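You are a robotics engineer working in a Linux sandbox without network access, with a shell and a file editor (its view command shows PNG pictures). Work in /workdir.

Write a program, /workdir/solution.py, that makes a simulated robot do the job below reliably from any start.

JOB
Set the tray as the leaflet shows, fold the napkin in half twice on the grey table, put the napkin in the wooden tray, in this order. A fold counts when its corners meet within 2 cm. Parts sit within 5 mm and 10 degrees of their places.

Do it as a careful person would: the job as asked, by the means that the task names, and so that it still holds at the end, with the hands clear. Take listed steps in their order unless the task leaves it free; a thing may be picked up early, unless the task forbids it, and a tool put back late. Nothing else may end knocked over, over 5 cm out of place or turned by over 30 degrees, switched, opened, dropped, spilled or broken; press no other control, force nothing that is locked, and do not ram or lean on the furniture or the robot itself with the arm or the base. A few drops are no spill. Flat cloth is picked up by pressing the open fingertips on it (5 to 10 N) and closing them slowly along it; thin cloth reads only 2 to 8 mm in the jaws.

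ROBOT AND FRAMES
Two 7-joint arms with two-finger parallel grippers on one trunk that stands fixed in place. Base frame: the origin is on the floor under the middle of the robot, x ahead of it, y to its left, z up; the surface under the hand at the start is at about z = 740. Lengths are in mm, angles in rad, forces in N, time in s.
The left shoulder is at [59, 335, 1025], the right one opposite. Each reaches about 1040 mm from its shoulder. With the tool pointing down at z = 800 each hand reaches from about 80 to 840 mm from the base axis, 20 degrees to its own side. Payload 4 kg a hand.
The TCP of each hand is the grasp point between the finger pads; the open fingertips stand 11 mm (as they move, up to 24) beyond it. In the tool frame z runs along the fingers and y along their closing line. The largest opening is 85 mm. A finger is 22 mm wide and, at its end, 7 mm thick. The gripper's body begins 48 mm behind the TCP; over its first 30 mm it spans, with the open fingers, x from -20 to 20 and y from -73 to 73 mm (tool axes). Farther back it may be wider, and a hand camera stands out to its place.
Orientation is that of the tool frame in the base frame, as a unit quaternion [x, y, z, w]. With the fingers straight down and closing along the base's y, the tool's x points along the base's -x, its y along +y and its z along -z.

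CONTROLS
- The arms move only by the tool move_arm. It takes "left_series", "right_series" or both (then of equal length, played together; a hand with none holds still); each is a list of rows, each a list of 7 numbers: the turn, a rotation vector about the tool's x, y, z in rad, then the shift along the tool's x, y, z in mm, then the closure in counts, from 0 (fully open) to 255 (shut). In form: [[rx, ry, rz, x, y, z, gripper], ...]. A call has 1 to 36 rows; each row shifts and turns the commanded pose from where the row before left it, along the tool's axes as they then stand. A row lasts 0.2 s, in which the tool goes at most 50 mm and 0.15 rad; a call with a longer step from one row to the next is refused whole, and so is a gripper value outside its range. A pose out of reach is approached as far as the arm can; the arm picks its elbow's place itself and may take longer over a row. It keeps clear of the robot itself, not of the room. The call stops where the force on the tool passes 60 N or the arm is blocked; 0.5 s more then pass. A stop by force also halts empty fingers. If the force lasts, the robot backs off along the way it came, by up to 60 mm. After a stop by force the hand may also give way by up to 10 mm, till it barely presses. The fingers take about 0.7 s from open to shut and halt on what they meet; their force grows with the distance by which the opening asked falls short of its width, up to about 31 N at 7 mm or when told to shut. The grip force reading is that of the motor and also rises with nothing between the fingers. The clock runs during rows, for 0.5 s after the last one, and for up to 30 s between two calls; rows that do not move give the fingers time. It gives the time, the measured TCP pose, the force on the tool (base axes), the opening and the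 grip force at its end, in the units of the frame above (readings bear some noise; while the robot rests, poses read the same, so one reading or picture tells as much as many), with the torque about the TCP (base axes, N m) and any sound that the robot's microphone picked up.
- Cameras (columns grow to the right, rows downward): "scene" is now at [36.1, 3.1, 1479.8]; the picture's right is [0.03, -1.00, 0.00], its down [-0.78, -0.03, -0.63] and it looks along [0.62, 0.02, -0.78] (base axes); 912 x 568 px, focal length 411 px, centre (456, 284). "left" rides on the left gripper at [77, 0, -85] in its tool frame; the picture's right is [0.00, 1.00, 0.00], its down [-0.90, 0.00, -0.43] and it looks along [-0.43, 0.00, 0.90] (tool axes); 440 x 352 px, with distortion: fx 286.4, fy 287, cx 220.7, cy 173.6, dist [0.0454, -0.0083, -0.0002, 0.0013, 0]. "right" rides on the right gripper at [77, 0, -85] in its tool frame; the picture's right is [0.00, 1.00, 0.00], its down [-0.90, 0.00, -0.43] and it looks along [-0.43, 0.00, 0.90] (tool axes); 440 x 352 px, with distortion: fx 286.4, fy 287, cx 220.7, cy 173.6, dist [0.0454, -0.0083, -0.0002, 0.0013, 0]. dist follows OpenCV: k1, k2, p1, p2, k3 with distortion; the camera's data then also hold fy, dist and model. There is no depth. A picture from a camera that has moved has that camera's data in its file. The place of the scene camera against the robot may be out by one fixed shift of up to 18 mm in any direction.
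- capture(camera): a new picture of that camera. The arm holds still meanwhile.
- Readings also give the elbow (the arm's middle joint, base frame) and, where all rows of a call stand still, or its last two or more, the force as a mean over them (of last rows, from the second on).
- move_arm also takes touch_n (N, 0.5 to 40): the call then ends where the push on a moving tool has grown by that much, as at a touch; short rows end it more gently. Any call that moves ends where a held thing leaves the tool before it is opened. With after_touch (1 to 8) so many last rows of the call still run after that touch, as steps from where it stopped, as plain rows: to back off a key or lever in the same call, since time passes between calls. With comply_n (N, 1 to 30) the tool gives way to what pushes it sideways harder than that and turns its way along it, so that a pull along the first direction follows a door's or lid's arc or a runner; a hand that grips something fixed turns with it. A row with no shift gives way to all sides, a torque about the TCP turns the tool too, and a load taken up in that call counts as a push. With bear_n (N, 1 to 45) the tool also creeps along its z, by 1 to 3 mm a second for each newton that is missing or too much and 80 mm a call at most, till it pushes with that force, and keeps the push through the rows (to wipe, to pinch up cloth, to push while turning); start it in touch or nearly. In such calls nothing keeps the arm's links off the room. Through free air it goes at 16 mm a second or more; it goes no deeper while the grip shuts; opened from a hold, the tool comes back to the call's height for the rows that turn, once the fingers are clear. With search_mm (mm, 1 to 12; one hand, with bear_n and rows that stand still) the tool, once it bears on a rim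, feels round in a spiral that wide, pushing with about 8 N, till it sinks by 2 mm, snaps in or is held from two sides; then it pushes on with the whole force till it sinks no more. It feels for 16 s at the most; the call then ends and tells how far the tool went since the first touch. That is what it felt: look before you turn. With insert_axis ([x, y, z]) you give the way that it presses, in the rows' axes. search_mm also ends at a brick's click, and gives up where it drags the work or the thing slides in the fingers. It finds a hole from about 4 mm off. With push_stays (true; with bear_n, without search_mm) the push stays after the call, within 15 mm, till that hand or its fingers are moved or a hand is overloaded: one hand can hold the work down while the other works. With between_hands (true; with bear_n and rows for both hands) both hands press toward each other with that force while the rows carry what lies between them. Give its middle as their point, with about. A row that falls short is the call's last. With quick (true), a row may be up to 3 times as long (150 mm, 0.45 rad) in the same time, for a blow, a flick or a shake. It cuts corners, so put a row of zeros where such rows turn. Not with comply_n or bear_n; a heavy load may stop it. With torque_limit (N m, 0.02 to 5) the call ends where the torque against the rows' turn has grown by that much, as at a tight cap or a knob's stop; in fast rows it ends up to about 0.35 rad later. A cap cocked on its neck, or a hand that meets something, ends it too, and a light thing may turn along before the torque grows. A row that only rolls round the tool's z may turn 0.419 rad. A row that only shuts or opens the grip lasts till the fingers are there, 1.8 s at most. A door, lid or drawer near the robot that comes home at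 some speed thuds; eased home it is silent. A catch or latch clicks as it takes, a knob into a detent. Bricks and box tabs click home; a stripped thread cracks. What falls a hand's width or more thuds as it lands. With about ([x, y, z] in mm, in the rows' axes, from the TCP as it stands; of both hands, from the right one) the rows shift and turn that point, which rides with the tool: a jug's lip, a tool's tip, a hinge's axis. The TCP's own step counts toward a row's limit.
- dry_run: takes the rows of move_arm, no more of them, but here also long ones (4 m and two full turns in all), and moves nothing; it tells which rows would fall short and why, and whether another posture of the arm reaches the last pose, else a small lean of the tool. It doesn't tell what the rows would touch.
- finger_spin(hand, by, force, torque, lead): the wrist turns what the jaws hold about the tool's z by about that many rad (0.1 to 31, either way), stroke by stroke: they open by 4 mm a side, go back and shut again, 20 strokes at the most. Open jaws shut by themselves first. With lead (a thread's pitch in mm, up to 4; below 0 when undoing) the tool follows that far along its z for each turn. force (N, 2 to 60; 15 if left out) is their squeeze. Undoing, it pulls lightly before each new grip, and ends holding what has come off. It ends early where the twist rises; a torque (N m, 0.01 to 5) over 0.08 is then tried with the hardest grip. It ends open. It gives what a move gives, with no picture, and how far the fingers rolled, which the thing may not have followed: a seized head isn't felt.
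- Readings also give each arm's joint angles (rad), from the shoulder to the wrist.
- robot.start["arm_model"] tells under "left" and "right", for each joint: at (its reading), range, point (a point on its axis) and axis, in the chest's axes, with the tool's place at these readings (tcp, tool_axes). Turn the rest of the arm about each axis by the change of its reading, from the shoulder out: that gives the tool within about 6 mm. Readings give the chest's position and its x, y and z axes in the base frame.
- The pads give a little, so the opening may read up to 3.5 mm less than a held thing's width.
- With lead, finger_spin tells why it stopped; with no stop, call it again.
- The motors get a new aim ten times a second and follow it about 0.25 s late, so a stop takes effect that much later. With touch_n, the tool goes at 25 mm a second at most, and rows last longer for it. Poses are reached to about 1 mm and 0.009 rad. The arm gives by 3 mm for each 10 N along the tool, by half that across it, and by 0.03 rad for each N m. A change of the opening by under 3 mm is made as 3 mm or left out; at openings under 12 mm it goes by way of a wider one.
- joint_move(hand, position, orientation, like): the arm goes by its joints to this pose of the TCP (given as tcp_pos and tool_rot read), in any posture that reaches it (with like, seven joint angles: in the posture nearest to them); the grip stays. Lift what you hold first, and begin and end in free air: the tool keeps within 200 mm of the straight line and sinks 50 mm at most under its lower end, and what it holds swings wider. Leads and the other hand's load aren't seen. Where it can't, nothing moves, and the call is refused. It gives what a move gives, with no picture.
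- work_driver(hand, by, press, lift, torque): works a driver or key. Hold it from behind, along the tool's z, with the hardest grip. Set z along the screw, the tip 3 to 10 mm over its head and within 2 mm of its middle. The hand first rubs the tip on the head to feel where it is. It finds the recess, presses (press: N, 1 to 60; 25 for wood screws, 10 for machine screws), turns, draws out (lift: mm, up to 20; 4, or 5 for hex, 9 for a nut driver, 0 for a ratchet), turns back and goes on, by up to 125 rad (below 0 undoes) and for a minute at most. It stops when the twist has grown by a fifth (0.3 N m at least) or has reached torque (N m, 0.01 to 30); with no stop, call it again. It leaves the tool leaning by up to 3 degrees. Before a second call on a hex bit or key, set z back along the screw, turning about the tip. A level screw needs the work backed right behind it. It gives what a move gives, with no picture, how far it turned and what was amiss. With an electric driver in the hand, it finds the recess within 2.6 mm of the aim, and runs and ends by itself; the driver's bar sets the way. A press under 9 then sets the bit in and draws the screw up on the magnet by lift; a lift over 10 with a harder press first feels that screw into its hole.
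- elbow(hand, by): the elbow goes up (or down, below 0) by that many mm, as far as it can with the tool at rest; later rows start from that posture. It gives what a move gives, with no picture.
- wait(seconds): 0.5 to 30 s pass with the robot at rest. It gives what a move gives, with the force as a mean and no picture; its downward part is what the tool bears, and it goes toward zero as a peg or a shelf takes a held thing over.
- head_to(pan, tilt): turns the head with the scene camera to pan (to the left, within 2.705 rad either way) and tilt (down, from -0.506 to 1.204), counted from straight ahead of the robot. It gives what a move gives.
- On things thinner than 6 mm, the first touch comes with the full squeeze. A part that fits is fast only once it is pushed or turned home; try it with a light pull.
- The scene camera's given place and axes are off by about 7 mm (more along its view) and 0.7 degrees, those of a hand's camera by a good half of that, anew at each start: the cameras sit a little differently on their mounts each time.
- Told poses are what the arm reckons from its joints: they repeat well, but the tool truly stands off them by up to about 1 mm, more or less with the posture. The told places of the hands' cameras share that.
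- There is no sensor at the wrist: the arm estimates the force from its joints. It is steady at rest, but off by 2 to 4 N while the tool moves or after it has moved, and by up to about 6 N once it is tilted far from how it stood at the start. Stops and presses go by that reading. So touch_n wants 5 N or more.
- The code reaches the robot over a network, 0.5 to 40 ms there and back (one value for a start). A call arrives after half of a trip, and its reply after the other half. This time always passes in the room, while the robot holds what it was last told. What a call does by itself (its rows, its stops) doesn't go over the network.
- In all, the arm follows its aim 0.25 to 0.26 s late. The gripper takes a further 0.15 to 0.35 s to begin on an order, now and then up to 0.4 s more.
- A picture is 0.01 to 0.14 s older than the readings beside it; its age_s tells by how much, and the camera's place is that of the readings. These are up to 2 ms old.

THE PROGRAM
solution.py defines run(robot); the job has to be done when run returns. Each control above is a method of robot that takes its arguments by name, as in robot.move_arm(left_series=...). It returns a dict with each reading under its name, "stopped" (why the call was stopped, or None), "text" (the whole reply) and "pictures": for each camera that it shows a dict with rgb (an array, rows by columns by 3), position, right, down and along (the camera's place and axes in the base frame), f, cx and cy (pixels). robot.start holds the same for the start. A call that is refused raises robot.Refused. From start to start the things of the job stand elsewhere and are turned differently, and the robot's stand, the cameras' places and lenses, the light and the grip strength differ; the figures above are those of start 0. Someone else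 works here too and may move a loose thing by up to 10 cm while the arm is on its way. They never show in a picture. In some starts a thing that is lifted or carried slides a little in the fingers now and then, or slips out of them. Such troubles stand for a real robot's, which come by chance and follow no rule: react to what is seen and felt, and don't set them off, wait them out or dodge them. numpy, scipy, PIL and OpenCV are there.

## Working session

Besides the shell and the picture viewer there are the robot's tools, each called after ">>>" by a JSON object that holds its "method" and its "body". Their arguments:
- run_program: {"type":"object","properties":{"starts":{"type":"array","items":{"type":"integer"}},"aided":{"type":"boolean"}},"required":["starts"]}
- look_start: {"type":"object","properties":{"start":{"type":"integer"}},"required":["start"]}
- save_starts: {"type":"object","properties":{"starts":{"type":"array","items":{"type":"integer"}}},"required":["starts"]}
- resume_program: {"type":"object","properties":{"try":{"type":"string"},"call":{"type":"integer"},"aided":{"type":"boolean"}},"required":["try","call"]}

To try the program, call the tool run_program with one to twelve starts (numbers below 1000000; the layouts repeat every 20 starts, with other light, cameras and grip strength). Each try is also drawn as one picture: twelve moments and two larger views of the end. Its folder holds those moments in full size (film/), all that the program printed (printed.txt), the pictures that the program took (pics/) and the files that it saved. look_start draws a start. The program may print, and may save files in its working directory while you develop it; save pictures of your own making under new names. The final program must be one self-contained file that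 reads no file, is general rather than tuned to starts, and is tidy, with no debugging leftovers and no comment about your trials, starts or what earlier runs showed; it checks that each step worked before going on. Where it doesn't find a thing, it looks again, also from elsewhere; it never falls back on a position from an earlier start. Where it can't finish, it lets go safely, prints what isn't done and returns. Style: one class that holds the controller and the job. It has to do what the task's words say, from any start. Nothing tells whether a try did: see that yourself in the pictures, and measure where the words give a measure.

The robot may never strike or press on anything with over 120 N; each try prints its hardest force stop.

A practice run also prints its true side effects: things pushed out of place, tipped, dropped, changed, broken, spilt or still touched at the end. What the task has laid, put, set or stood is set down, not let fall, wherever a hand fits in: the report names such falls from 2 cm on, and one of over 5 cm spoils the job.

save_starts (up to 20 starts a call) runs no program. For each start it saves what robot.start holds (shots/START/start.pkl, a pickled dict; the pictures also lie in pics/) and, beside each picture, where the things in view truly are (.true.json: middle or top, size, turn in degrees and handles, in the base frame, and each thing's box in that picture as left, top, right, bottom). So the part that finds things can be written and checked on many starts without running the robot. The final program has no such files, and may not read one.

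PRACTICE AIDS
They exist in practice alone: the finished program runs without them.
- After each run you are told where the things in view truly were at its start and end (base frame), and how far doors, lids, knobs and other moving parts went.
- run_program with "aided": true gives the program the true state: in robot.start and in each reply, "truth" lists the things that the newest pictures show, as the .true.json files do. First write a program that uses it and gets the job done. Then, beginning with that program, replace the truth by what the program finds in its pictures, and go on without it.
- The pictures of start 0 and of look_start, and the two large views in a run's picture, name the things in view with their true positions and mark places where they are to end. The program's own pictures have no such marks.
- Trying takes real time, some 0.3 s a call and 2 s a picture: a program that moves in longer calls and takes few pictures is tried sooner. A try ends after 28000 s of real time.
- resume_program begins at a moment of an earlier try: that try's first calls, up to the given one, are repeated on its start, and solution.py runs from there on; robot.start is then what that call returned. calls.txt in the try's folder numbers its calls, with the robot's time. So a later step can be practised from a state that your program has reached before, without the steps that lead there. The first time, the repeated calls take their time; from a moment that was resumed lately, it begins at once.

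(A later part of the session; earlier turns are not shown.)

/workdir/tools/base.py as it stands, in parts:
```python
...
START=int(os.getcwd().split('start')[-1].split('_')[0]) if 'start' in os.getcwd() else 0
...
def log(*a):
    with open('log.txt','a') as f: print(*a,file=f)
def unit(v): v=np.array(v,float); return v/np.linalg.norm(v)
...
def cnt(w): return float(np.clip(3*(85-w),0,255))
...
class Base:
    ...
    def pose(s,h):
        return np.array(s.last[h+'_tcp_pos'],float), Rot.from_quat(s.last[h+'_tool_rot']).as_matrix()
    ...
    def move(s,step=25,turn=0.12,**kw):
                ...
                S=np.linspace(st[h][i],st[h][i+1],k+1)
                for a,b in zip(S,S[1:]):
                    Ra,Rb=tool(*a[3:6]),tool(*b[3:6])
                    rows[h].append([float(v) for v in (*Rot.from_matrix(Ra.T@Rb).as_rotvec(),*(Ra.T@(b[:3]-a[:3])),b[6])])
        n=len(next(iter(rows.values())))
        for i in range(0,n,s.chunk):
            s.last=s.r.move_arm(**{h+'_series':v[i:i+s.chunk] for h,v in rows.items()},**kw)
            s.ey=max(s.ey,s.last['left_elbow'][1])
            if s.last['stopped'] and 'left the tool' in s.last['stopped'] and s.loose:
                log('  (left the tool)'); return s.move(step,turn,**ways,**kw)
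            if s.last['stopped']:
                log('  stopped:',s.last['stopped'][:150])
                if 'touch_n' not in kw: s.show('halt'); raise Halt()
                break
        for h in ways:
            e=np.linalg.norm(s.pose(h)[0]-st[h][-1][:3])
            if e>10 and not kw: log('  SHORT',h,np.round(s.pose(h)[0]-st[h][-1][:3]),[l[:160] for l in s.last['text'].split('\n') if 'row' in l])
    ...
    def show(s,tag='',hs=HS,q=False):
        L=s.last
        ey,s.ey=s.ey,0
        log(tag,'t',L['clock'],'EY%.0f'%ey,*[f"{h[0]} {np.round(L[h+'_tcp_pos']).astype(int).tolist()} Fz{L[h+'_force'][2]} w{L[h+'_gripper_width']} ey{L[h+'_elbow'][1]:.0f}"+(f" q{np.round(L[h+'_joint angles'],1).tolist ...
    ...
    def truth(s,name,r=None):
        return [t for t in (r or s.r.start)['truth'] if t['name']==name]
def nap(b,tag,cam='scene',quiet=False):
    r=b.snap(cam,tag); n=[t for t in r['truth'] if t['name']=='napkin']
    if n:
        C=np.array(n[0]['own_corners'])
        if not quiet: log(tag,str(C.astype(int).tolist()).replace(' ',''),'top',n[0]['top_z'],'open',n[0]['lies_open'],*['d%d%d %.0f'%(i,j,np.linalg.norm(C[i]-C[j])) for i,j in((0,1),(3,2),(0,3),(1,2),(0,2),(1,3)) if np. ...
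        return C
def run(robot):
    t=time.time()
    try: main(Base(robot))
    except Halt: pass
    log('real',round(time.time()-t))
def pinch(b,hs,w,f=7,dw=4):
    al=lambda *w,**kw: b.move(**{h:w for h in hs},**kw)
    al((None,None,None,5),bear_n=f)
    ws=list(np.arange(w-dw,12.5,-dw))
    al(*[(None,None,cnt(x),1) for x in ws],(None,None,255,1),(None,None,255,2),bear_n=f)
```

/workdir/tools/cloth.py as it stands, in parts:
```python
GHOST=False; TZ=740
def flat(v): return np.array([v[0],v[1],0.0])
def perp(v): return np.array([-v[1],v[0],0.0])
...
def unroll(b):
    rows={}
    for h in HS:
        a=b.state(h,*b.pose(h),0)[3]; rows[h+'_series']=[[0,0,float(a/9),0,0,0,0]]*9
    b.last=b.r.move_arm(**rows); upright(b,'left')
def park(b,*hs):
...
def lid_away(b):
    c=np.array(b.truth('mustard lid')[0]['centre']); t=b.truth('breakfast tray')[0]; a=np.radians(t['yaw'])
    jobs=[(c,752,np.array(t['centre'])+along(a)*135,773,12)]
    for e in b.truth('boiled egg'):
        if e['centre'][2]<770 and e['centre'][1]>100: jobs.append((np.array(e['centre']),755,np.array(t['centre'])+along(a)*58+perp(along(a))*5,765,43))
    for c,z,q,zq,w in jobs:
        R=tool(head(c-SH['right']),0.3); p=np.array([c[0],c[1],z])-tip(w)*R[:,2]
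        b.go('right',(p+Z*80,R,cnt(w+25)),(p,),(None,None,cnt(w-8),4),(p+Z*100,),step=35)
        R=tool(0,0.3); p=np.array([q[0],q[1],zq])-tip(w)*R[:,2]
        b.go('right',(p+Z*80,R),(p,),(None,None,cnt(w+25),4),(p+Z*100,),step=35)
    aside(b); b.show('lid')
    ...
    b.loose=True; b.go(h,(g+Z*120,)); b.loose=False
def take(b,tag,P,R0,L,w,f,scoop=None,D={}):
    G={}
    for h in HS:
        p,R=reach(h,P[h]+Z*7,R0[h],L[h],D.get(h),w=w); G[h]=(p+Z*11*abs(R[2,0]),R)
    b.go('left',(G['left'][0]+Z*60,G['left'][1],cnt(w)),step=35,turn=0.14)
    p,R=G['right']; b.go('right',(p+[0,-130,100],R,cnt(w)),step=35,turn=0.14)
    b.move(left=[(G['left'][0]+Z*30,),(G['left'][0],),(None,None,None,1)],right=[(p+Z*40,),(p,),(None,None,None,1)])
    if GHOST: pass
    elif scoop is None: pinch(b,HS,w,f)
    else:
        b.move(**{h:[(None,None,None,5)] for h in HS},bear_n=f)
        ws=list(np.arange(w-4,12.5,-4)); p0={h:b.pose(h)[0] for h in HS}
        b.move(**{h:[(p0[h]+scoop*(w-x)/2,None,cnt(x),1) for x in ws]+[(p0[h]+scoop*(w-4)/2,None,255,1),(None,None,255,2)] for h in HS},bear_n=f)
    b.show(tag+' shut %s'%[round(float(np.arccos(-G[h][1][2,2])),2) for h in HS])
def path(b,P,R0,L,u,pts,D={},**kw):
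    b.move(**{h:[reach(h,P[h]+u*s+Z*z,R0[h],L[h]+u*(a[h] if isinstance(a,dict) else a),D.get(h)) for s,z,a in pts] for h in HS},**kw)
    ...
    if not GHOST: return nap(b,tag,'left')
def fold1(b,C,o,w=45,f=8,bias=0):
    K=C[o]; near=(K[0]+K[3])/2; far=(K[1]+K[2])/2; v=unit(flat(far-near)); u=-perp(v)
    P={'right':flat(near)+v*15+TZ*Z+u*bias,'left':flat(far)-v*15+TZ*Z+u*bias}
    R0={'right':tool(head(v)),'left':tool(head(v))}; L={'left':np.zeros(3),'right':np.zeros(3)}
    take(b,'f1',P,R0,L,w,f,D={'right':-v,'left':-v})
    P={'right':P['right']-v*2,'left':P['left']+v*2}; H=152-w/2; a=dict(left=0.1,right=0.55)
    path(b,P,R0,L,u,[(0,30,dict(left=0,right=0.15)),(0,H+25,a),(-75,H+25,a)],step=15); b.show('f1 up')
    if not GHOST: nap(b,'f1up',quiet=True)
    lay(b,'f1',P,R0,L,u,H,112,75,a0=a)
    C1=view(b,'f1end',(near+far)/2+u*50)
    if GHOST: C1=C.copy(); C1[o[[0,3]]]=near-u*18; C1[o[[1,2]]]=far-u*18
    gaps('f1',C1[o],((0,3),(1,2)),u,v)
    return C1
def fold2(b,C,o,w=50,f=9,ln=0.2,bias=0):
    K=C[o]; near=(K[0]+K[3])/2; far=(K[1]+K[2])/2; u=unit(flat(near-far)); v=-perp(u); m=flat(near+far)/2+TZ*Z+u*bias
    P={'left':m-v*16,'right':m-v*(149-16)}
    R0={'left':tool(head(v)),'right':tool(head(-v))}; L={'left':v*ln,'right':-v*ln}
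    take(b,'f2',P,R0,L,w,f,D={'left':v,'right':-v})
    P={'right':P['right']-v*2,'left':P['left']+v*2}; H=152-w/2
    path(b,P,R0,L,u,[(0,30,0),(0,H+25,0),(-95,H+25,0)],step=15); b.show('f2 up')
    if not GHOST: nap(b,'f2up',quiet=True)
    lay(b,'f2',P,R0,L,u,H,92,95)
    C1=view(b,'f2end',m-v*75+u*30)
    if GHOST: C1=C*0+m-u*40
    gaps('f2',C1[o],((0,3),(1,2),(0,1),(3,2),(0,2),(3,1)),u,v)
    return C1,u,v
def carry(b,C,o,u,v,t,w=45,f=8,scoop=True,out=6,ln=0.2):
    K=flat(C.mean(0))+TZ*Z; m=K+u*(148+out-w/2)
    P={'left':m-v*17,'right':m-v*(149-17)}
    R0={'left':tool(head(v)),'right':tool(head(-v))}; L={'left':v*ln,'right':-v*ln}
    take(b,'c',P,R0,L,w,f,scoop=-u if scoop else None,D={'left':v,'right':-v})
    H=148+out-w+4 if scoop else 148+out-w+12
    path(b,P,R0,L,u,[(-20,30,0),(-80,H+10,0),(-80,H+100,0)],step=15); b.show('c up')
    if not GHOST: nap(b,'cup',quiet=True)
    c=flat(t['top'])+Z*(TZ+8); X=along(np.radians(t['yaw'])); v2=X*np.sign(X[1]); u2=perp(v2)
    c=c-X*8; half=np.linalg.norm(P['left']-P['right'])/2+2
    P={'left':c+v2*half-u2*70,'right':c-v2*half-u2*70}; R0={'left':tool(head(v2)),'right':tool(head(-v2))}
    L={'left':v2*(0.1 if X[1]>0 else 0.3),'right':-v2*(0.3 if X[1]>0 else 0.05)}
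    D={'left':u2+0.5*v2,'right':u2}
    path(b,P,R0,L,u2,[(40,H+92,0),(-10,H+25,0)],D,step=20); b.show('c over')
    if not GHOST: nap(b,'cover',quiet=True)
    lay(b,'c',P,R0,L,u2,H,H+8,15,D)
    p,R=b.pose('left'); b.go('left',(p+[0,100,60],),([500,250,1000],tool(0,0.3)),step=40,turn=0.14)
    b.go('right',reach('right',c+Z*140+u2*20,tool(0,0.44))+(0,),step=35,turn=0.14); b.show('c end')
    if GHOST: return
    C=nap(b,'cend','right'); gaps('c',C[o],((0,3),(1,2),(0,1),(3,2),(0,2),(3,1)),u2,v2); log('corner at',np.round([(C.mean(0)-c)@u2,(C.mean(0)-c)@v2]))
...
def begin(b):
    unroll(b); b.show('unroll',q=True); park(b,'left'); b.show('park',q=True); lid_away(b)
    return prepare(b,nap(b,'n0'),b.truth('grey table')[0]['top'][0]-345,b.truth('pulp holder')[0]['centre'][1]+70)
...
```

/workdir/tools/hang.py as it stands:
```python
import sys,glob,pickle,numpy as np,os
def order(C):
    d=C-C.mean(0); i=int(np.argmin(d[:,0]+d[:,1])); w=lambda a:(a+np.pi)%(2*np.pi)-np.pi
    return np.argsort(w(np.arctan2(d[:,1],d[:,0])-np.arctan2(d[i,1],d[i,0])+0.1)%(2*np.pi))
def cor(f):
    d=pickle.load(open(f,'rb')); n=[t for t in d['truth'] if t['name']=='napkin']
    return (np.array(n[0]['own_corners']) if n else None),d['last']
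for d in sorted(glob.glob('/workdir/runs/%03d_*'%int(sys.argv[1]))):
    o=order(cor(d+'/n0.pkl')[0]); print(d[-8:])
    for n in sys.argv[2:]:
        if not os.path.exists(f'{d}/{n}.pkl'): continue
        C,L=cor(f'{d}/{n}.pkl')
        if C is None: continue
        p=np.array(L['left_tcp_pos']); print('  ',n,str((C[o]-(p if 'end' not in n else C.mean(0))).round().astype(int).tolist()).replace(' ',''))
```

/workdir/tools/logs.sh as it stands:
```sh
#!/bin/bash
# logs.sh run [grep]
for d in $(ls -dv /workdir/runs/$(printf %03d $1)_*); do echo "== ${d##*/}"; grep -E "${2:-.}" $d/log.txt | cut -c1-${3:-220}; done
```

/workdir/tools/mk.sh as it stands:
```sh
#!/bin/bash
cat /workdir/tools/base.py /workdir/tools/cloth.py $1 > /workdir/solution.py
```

View /workdir/view/a.png

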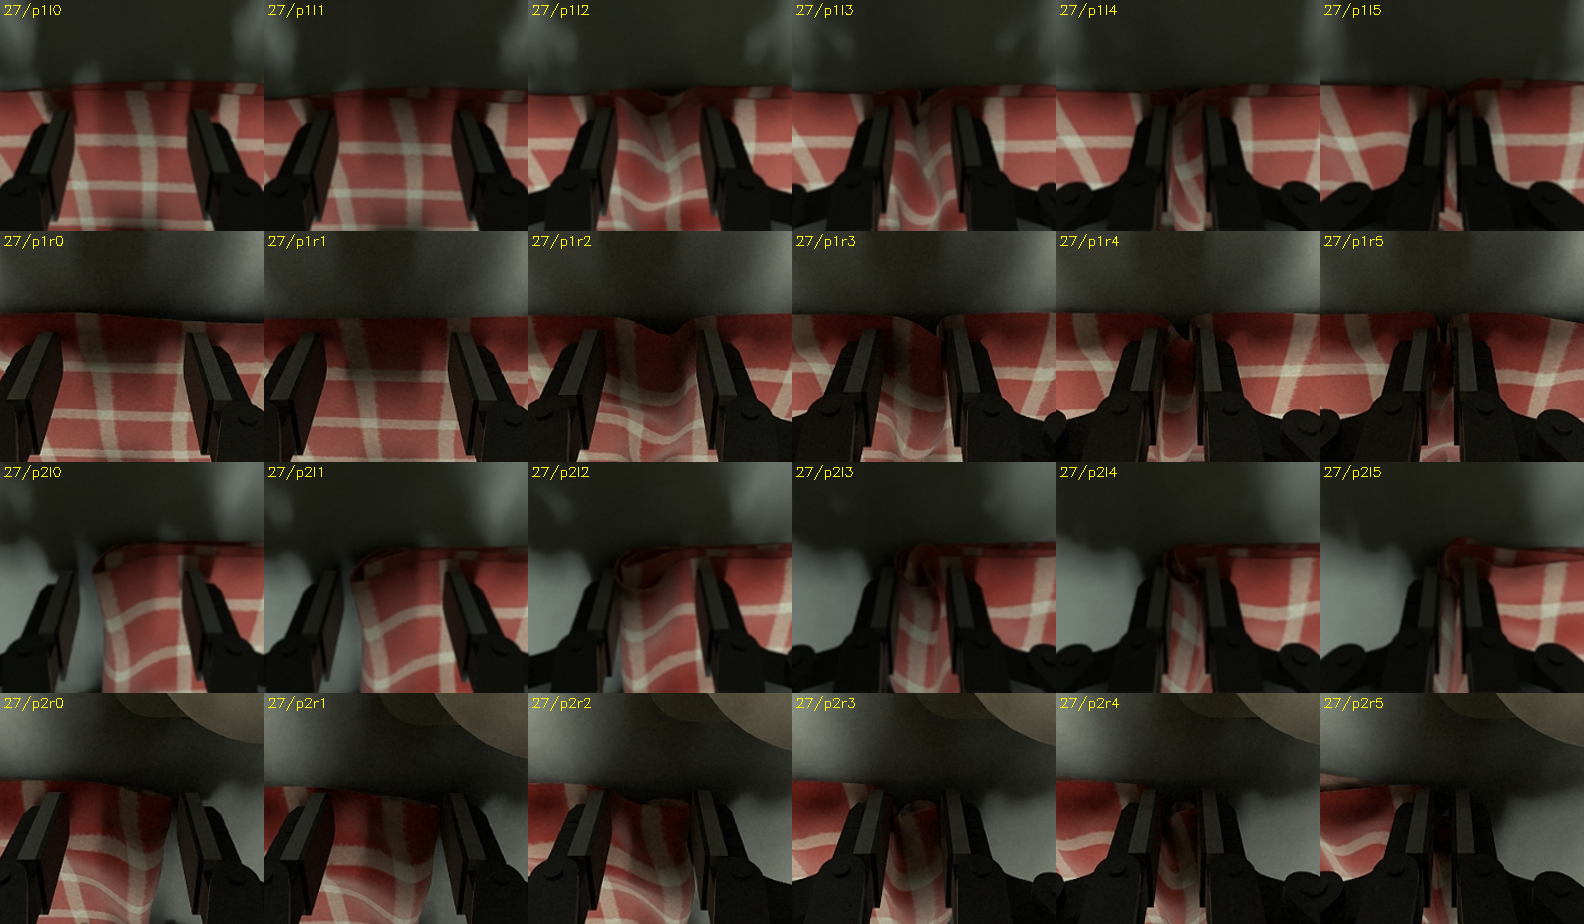

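```bash
cd /workdir; python3 - <<'E'
s=open('tools/base.py').read()
s=s[:s.index('def run(robot)')]+'''def run(robot):
    t=time.time(); b=Base(robot)
    try: main(b)
    except Halt: pass
    log('real',round(time.time()-t)); robot.head_to(pan=-2.5,tilt=-0.3)
def pinch(b,hs,w,f=7,shut=0):
    al=lambda *w,**kw: b.move(**{h:w for h in hs},**kw)
    al((None,None,None,5),bear_n=f)
    end=shut or 13; ws=list(np.linspace(w,end,int((w-end)//4)+1)[1:])
    al(*[(None,None,cnt(x),1) for x in ws],*([] if shut else [(None,None,255,1)]),(None,None,None,2),bear_n=f)
'''
open('tools/base.py','w').write(s)
s=open('tools/cloth.py').read()
a=s.index("    if GHOST: pass\n    elif scoop"); e=s.index("    b.show(tag+' shut")
s=s[:a]+"    if not GHOST: pinch(b,HS,w,f,shut)\n"+s[e:]
s=s.replace("w,f,scoop=None,D={}","w,f,shut=0,D={}").replace("def fold2(b,C,o,w=50,f=9,","def fold2(b,C,o,w=50,shut=0,f=9,").replace("take(b,'f2',P,R0,L,w,f,","take(b,'f2',P,R0,L,w,f,shut,")
s=s.replace("w=45,f=8,scoop=True,","w=45,shut=0,f=8,").replace("scoop=-u if scoop else None,","shut,").replace("H=148+out-w+4 if scoop else 148+out-w+12","H=148+out-w/2-8")
s=s.replace("def fold1(b,C,o,w=45,f=8,","def fold1(b,C,o,w=45,shut=0,f=8,").replace("take(b,'f1',P,R0,L,w,f,","take(b,'f1',P,R0,L,w,f,shut,")
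s=s.replace("b.r.move_arm(**rows); upright","b.r.move_arm(**rows); upright")
s=s.replace("""        if e['centre'][2]<770 and e['centre'][1]>100""","""        if e['centre'][2]<770 and e['centre'][1]>100""")
open('tools/cloth.py','w').write(s)
E
cat > exp/e9.py <<'E'
PAR={1:(50,10,45,14),3:(50,7,45,11),11:(44,8,36,12),12:(44,6,36,9),13:(56,8,54,13),14:(38,7,30,10)}
def main(b):
    b.loose=True; w2,s2,w3,s3=PAR[START%20]; log('PAR',PAR[START%20])
    C,o=begin(b)
    C=fold1(b,C,o)
    C,u,v=fold2(b,C,o,w2,s2)
    carry(b,C,o,u,v,b.truth('wooden tray')[0],w3,s3)
E
cat > tools/cl.sh <<'E'
bash /workdir/tools/logs.sh $1 "${2:-PAR|GAP|(2|c) shut|(2|c) up|stopp|SHORT|tool|halt}" 260 | sed -E 's/ Fz-?[0-9.]+//g; s/ t [0-9.]+//; s/, /,/g; s/ ey-?[0-9]+//g; s/ [lr] \[[-0-9,]+\]//g; s/ EY[0-3][0-9]+//; s/ \[0.[0-9]+,0.[0-9]+\]//; s/ GAP//' | grep -v upright | awk '/^==/{printf "\n%s ",$2;next}{printf "%s | ",$0}'; echo
E
bash tools/mk.sh exp/e9.py
```

```text
(no output)
```

>>> {"method": "run_program", "body": {"starts": [1,3,11,12,13,14], "aided": true}}

```text
start 1: the program ran to its end; ended at 103 s after 37 calls; force stops 0; side effects: bt napkin is still touched; picture: runs/015_start1/film.png
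truly, at the start (base frame, mm): breakfast tray middle [617.0, -150.0, 751.0], turned -84.0 degrees; egg cup middle [313.0, -157.0, 758.0], turned -179.0 degrees; boiled egg middle [379.0, 13.0, 772.0], turned 82.0 degrees; egg cup middle [415.0, -150.0, 758.0], turned -52.0 degrees; boiled egg middle [375.0, 215.0, 768.0], turned -179.0 degrees; egg spoon middle [311.0, -405.0, 748.0], turned 0.0 degrees; egg spoon middle [369.0, -254.0, 748.0], turned 91.0 degrees; salt pot middle [442.0, -372.0, 768.0], turned -102.0 degrees; pepper pot middle [362.0, -354.0, 768.0], turned 79.0 degrees; mustard pot middle [426.0, -319.0, 757.0], turned 95.0 degrees; mustard lid middle [357.0, 143.0, 754.0], turned -23.0 degrees; napkin middle [594.0, 258.0, 740.0], its own corners [[428.0, 405.0, 741.0], [447.0, 103.0, 741.0], [750.0, 117.0, 741.0], [731.0, 419.0, 741.0]], 100% lying open; grey table top [647.0, 34.0, 740.0], turned 90.0 degrees; wooden tray top [608.0, -70.0, 748.0], turned -84.0 degrees; pulp holder middle [374.0, -24.0, 749.0], turned 82.0 degrees; breakfast leaflet middle [876.0, -166.0, 873.0], turned -90.0 degrees
truly, at the end (base frame, mm): breakfast tray middle [617.0, -150.0, 751.0], turned -84.0 degrees; napkin middle [601.0, 184.0, 753.0], its own corners [[468.0, 246.0, 741.0], [474.0, 239.0, 741.0], [711.0, 261.0, 741.0], [705.0, 266.0, 741.0]], 41% lying open; grey table top [647.0, 34.0, 740.0], turned 90.0 degrees

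start 3: the program ran to its end; ended at 102 s after 37 calls; force stops 0; side effects: none; picture: runs/015_start3/film.png
truly, at the start (base frame, mm): breakfast tray middle [603.0, -129.0, 751.0], turned -91.0 degrees; egg cup middle [537.0, -404.0, 758.0], turned 169.0 degrees; boiled egg middle [355.0, 156.0, 768.0], turned 179.0 degrees; egg cup middle [406.0, -152.0, 758.0], turned 102.0 degrees; boiled egg middle [369.0, -68.0, 772.0], turned 92.0 degrees; egg spoon middle [354.0, -217.0, 748.0], turned 82.0 degrees; egg spoon middle [395.0, -264.0, 748.0], turned -88.0 degrees; salt pot middle [369.0, -375.0, 768.0], turned -112.0 degrees; pepper pot middle [370.0, -316.0, 768.0], turned -131.0 degrees; mustard pot middle [435.0, -346.0, 757.0], turned -53.0 degrees; mustard lid middle [302.0, 87.0, 754.0], turned -159.0 degrees; napkin middle [601.0, 273.0, 740.0], its own corners [[424.0, 407.0, 741.0], [466.0, 108.0, 741.0], [768.0, 144.0, 741.0], [726.0, 444.0, 741.0]], 100% lying open; grey table top [647.0, 34.0, 740.0], turned 90.0 degrees; wooden tray top [604.0, -49.0, 748.0], turned -91.0 degrees; pulp holder middle [368.0, -31.0, 749.0], turned 92.0 degrees; breakfast leaflet middle [853.0, -160.0, 873.0], turned -87.0 degrees
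truly, at the end (base frame, mm): breakfast tray middle [603.0, -129.0, 751.0], turned -91.0 degrees; napkin middle [607.0, 189.0, 744.0], its own corners [[466.0, 249.0, 741.0], [462.0, 233.0, 741.0], [724.0, 274.0, 741.0], [718.0, 280.0, 741.0]], 45% lying open; grey table top [647.0, 34.0, 740.0], turned 90.0 degrees; breakfast leaflet middle [853.0, -160.0, 873.0], turned -87.0 degrees

start 11: the program ran to its end; ended at 88 s after 35 calls; force stops 0; side effects: none; picture: runs/015_start11/film.png
truly, at the start (base frame, mm): breakfast tray middle [612.0, -140.0, 751.0], turned -97.0 degrees; egg cup middle [347.0, -126.0, 758.0], turned 89.0 degrees; boiled egg middle [404.0, 36.0, 772.0], turned 81.0 degrees; egg cup middle [426.0, -120.0, 758.0], turned 74.0 degrees; boiled egg middle [392.0, -37.0, 772.0], turned 81.0 degrees; egg spoon middle [368.0, -216.0, 748.0], turned -96.0 degrees; egg spoon middle [399.0, -262.0, 748.0], turned -92.0 degrees; salt pot middle [415.0, -378.0, 768.0], turned -39.0 degrees; pepper pot middle [329.0, -402.0, 768.0], turned 175.0 degrees; mustard pot middle [341.0, -324.0, 757.0], turned -32.0 degrees; mustard lid middle [350.0, 147.0, 754.0], turned -135.0 degrees; napkin middle [577.0, 242.0, 740.0], its own corners [[417.0, 396.0, 741.0], [424.0, 94.0, 741.0], [727.0, 94.0, 741.0], [721.0, 397.0, 741.0]], 100% lying open; grey table top [647.0, 34.0, 740.0], turned 90.0 degrees; wooden tray top [621.0, -60.0, 748.0], turned -97.0 degrees; pulp holder middle [398.0, 0.0, 749.0], turned 81.0 degrees; breakfast leaflet middle [870.0, -178.0, 873.0], turned -90.0 degrees
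truly, at the end (base frame, mm): breakfast tray middle [612.0, -140.0, 751.0], turned -97.0 degrees; napkin middle [580.0, 197.0, 743.0], its own corners [[439.0, 270.0, 741.0], [440.0, 258.0, 741.0], [707.0, 274.0, 741.0], [700.0, 279.0, 741.0]], 47% lying open; grey table top [647.0, 34.0, 740.0], turned 90.0 degrees; pulp holder middle [398.0, 0.0, 749.0], turned 81.0 degrees

start 12: the program ran to its end; ended at 104 s after 38 calls; force stops 0; side effects: bt napkin is still touched; picture: runs/015_start12/film.png
truly, at the start (base frame, mm): breakfast tray middle [616.0, -148.0, 751.0], turned -91.0 degrees; egg cup middle [341.0, -107.0, 758.0], turned 84.0 degrees; boiled egg middle [366.0, 189.0, 768.0], turned 38.0 degrees; egg cup middle [444.0, -159.0, 758.0], turned 91.0 degrees; boiled egg middle [440.0, -83.0, 772.0], turned 96.0 degrees; egg spoon middle [404.0, -214.0, 748.0], turned -88.0 degrees; egg spoon middle [410.0, -295.0, 748.0], turned -116.0 degrees; salt pot middle [348.0, -380.0, 768.0], turned -77.0 degrees; pepper pot middle [404.0, -379.0, 768.0], turned -15.0 degrees; mustard pot middle [536.0, -391.0, 757.0], turned 106.0 degrees; mustard lid middle [374.0, 94.0, 754.0], turned 9.0 degrees; napkin middle [592.0, 283.0, 740.0], its own corners [[413.0, 415.0, 741.0], [460.0, 116.0, 741.0], [761.0, 157.0, 741.0], [714.0, 456.0, 741.0]], 100% lying open; grey table top [647.0, 34.0, 740.0], turned 90.0 degrees; wooden tray top [618.0, -68.0, 748.0], turned -91.0 degrees; pulp holder middle [436.0, -46.0, 749.0], turned 96.0 degrees; breakfast leaflet middle [883.0, -157.0, 873.0], turned -90.0 degrees
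truly, at the end (base frame, mm): breakfast tray middle [616.0, -148.0, 751.0], turned -91.0 degrees; napkin middle [599.0, 142.0, 779.0], its own corners [[505.0, 187.0, 741.0], [513.0, 166.0, 741.0], [674.0, 201.0, 741.0], [657.0, 223.0, 741.0]], 23% lying open; grey table top [647.0, 34.0, 740.0], turned 90.0 degrees; pulp holder middle [436.0, -46.0, 749.0], turned 96.0 degrees

start 13: the program ran to its end; ended at 92 s after 35 calls; force stops 0; side effects: bt napkin is still touched; picture: runs/015_start13/film.png
truly, at the start (base frame, mm): breakfast tray middle [659.0, -137.0, 751.0], turned -92.0 degrees; egg cup middle [403.0, -153.0, 758.0], turned 93.0 degrees; boiled egg middle [409.0, 40.0, 772.0], turned 85.0 degrees; egg cup middle [490.0, -140.0, 758.0], turned 89.0 degrees; boiled egg middle [403.0, -33.0, 772.0], turned 85.0 degrees; egg spoon middle [460.0, -214.0, 748.0], turned -100.0 degrees; egg spoon middle [458.0, -293.0, 748.0], turned -97.0 degrees; salt pot middle [453.0, -369.0, 768.0], turned -73.0 degrees; pepper pot middle [386.0, -405.0, 768.0], turned -19.0 degrees; mustard pot middle [603.0, -385.0, 757.0], turned -42.0 degrees; mustard lid middle [401.0, 203.0, 754.0], turned -108.0 degrees; napkin middle [605.0, 246.0, 740.0], its own corners [[455.0, 410.0, 741.0], [442.0, 108.0, 741.0], [745.0, 89.0, 741.0], [758.0, 391.0, 741.0]], 100% lying open; grey table top [697.0, 34.0, 740.0], turned 90.0 degrees; wooden tray top [661.0, -57.0, 748.0], turned -92.0 degrees; pulp holder middle [406.0, 3.0, 749.0], turned 85.0 degrees
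truly, at the end (base frame, mm): breakfast tray middle [659.0, -137.0, 751.0], turned -92.0 degrees; napkin middle [594.0, 200.0, 762.0], its own corners [[503.0, 295.0, 741.0], [463.0, 241.0, 741.0], [722.0, 257.0, 741.0], [645.0, 299.0, 741.0]], 42% lying open; grey table top [697.0, 34.0, 740.0], turned 90.0 degrees

start 14: the program ran to its end; ended at 92 s after 35 calls; force stops 0; side effects: none; picture: runs/015_start14/film.png
truly, at the start (base frame, mm): breakfast tray middle [710.0, -151.0, 751.0], turned -94.0 degrees; egg cup middle [421.0, -44.0, 758.0], turned 157.0 degrees; boiled egg middle [521.0, 31.0, 772.0], turned 84.0 degrees; egg cup middle [506.0, -146.0, 758.0], turned 106.0 degrees; boiled egg middle [513.0, -42.0, 772.0], turned 84.0 degrees; egg spoon middle [471.0, -210.0, 748.0], turned -97.0 degrees; egg spoon middle [495.0, -265.0, 748.0], turned -88.0 degrees; salt pot middle [434.0, -386.0, 768.0], turned 130.0 degrees; pepper pot middle [460.0, -316.0, 768.0], turned 122.0 degrees; mustard pot middle [519.0, -330.0, 757.0], turned 90.0 degrees; mustard lid middle [477.0, 215.0, 754.0], turned -40.0 degrees; napkin middle [686.0, 256.0, 740.0], its own corners [[531.0, 415.0, 741.0], [528.0, 112.0, 741.0], [832.0, 104.0, 741.0], [835.0, 406.0, 741.0]], 100% lying open; grey table top [747.0, 34.0, 740.0], turned 90.0 degrees; wooden tray top [716.0, -71.0, 748.0], turned -94.0 degrees; pulp holder middle [517.0, -5.0, 749.0], turned 84.0 degrees
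truly, at the end (base frame, mm): breakfast tray middle [710.0, -151.0, 751.0], turned -94.0 degrees; boiled egg middle [521.0, 31.0, 772.0], turned 84.0 degrees; napkin middle [614.0, 158.0, 746.0], its own corners [[485.0, 220.0, 741.0], [494.0, 217.0, 741.0], [740.0, 222.0, 741.0], [719.0, 238.0, 741.0]], 40% lying open; grey table top [747.0, 34.0, 740.0], turned 90.0 degrees; pulp holder middle [517.0, -5.0, 749.0], turned 84.0 degrees
```

```bash
cd /workdir; bash tools/cl.sh 15; python3 tools/hang.py 15 f2up cup
```

```text
015_start1 PAR (50,10,45,14) | f1 03(u+5 v+8)10 12(u+4 v+3)6 | f2 shut w11.2 w12.0 |   stopped: stopped in row 4 (left hand): the held thing left the tool; the commanded pose is now the measured one | halt w9.6 w11.6 | 
015_start3 PAR (50,7,45,11) | f1 03(u+6 v+5)8 12(u+4 v+3)5 | f2 shut w6.8 w6.4 |   stopped: stopped in row 4 (left hand): the held thing left the tool; the commanded pose is now the measured one | halt w6.0 w6.8 | 
015_start11 PAR (44,8,36,12) | f1 03(u+4 v+8)9 12(u+5 v+5)7 | f2 shut w7.5 w7.2 |   stopped: stopped in row 6 (left hand): the held thing left the tool; the commanded pose is now the measured one | halt w6.8 w6.8 | 
015_start12 PAR (44,6,36,9) |   (left the tool) | f1 03(u+6 v+6)9 12(u+5 v+4)6 | f2 shut w4.1 w5.5 |   stopped: stopped in row 10 (left hand): the held thing left the tool; the commanded pose is now the measured one | halt w6.5 w4.8 | 
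015_start13 PAR (56,8,54,13) | f1 03(u+5 v+9)10 12(u+5 v+5)7 | f2 shut w11.6 w9.2 |   stopped: stopped in row 7 (right hand): the held thing left the tool; the commanded pose is now the measured one | halt w11.6 w8.1 | 
015_start14 PAR (38,7,30,10) | f1 03(u+4 v+10)11 12(u+5 v+6)8 | f2 shut w5.6 w7.1 |   stopped: stopped in row 8 (right hand): the held thing left the tool; the commanded pose is now the measured one | halt w5.9 w6.8 | 
5_start1
_start11
_start12
_start13
_start14
5_start3
```

```bash
cd /workdir; python3 - <<'E'
s=open('tools/base.py').read()
s=s[:s.index('def pinch')]+'''def pinch(b,hs,w,f=7,scoop=None,slow=False):
    al=lambda *w,**kw: b.move(**{h:w for h in hs},**kw)
    al((None,None,None,5),bear_n=f)
    end=5 if slow else 13; ws=list(np.linspace(w,end,int((w-end)//4)+1))+[3]; way={}
    for h in hs:
        way[h]=[]; p=b.pose(h)[0]
        for x0,x in zip(ws,ws[1:]):
            if scoop is not None: p=p+scoop*(x0-x)/2*(0.6 if x==3 else 1); way[h].append((p,None,None,1))
            way[h].append((None,None,cnt(x) if x>3 else 255,1))
        way[h].append((None,None,None,2))
    b.move(**way,bear_n=f)
'''
s=s.replace("if s.last['stopped'] and 'left the tool' in s.last['stopped'] and s.loose:","if s.last['stopped'] and 'left the tool' in s.last['stopped'] and (s.loose or min(s.grip[h] for h in ways)<200):")
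open('tools/base.py','w').write(s)
s=open('tools/cloth.py').read()
s=s.replace("w,f,shut=0,D={}):","w,f,D={},**kw):").replace("pinch(b,HS,w,f,shut)","pinch(b,HS,w,f,**kw)")
s=s.replace("def fold1(b,C,o,w=45,shut=0,f=8,bias=0):","def fold1(b,C,o,w=45,f=8,bias=-5,share=0.5):").replace("take(b,'f1',P,R0,L,w,f,shut,","take(b,'f1',P,R0,L,w,f,")
s=s.replace("v=unit(flat(far-near)); u=-perp(v)\n","v=unit(flat(far-near)); m=(near+far)/2; half=np.linalg.norm(far-near)/2\n    v=unit(v*(1-share)+share*unit(perp(K[0]+K[1]-K[2]-K[3]))); u=-perp(v); near,far=m-v*half,m+v*half\n")
s=s.replace("def fold2(b,C,o,w=50,shut=0,f=9,ln=0.2,bias=0):","def fold2(b,C,o,w=50,f=9,ins=16,ln=0.2,bias=0,insr=None,slow=False):").replace("take(b,'f2',P,R0,L,w,f,shut,","take(b,'f2',P,R0,L,w,f,slow=slow,").replace("P={'left':m-v*16,'right':m-v*(149-16)}","P={'left':m-v*ins,'right':m-v*(149-(insr or 16))}")
s=s.replace("w=45,shut=0,f=8,out=6,ln=0.2):","w=45,f=8,ins=17,out=6,scoop=True,ln=0.2,slow=False):").replace("take(b,'c',P,R0,L,w,f,shut,","take(b,'c',P,R0,L,w,f,scoop=-u if scoop else None,slow=slow,").replace("P={'left':m-v*17,'right':m-v*(149-17)}","P={'left':m-v*ins,'right':m-v*(149-17)}").replace("H=148+out-w/2-8","H=148+out-w+6 if scoop else 148+out-w/2-8")
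s=s.replace("""    if not GHOST: pinch(b,HS,w,f,**kw)
""","""    if not GHOST: pinch(b,HS,w,f,**kw); nap(b,tag+'shut','left',quiet=True)
""")
open('tools/cloth.py','w').write(s)
E
cat > exp/e9.py <<'E'
A=[((50,9,24),(45,8,24,6,True)),((50,16,24),(45,16,24,6,True)),((42,9,24),(32,8,24,5,True)),((42,16,24),(60,8,24,6,True)),((60,9,24),(45,16,24,6,False)),((50,5,24),(45,4,24,6,True))]
S=[0,1,3,4,6,7,8,11,12,13,14,17]
def main(b):
    p2,p3=A[S.index(START%20)%6]; log('PAR',p2,p3)
    C,o=begin(b)
    C=fold1(b,C,o)
    C,u,v=fold2(b,C,o,*p2)
    carry(b,C,o,u,v,b.truth('wooden tray')[0],*p3)
E
cat > tools/st.py <<'E'
import sys,glob,pickle,numpy as np,os,re
sys.argv+=[]
def order(C):
    d=C-C.mean(0); i=int(np.argmin(d[:,0]+d[:,1])); w=lambda a:(a+np.pi)%(2*np.pi)-np.pi
    return np.argsort(w(np.arctan2(d[:,1],d[:,0])-np.arctan2(d[i,1],d[i,0])+0.1)%(2*np.pi))
def cor(f):
    if not os.path.exists(f): return None,None
    d=pickle.load(open(f,'rb')); n=[t for t in d['truth'] if t['name']=='napkin']
    return (np.array(n[0]['own_corners']),n[0]) if n else (None,None)
out=[]
for d in sorted(glob.glob('/workdir/runs/%03d_*'%int(sys.argv[1]))):
    T=open(d+'/log.txt').read(); par=re.search('PAR (.*)',T); s=(par.group(1).replace(' ','') if par else '')+' s'+d.split('start')[-1]
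    C0=cor(d+'/n0.pkl')[0]
    if C0 is not None:
        o=order(C0); C,_=cor(d+'/f1end.pkl')
        if C is not None: C=C[o]; s+=' f1 %d,%d %d,%d'%(*(C[3]-C[0])[:2],*(C[2]-C[1])[:2])
        for n,tag in (('f2end','f2'),('cshut',''),('cend','c')):
            C,t=cor(f'{d}/{n}.pkl')
            if C is None: continue
            C=C[o]; m=max(np.linalg.norm(a-b) for a in C for b in C); r=C-C[0]
            w=re.search(r'\n'+tag+r' shut.*? w([\d.]+).*? w([\d.]+)',T) if tag else None
            s+=' |%s %s %s'%(tag,'%s/%s'%w.groups() if w else '',' '.join('%d,%d'%tuple(x[:2]) for x in r[1:]))+(' M%d z%d'%(m,t['top_z']-740) if tag else '')
    for l in T.split('\n'):
        if re.search('stopped|SHORT',l): s+=' !'+l[11:80]
    out.append(s)
print('\n'.join(sorted(out)))
E
bash tools/mk.sh exp/e9.py
```

```text
(no output)
```

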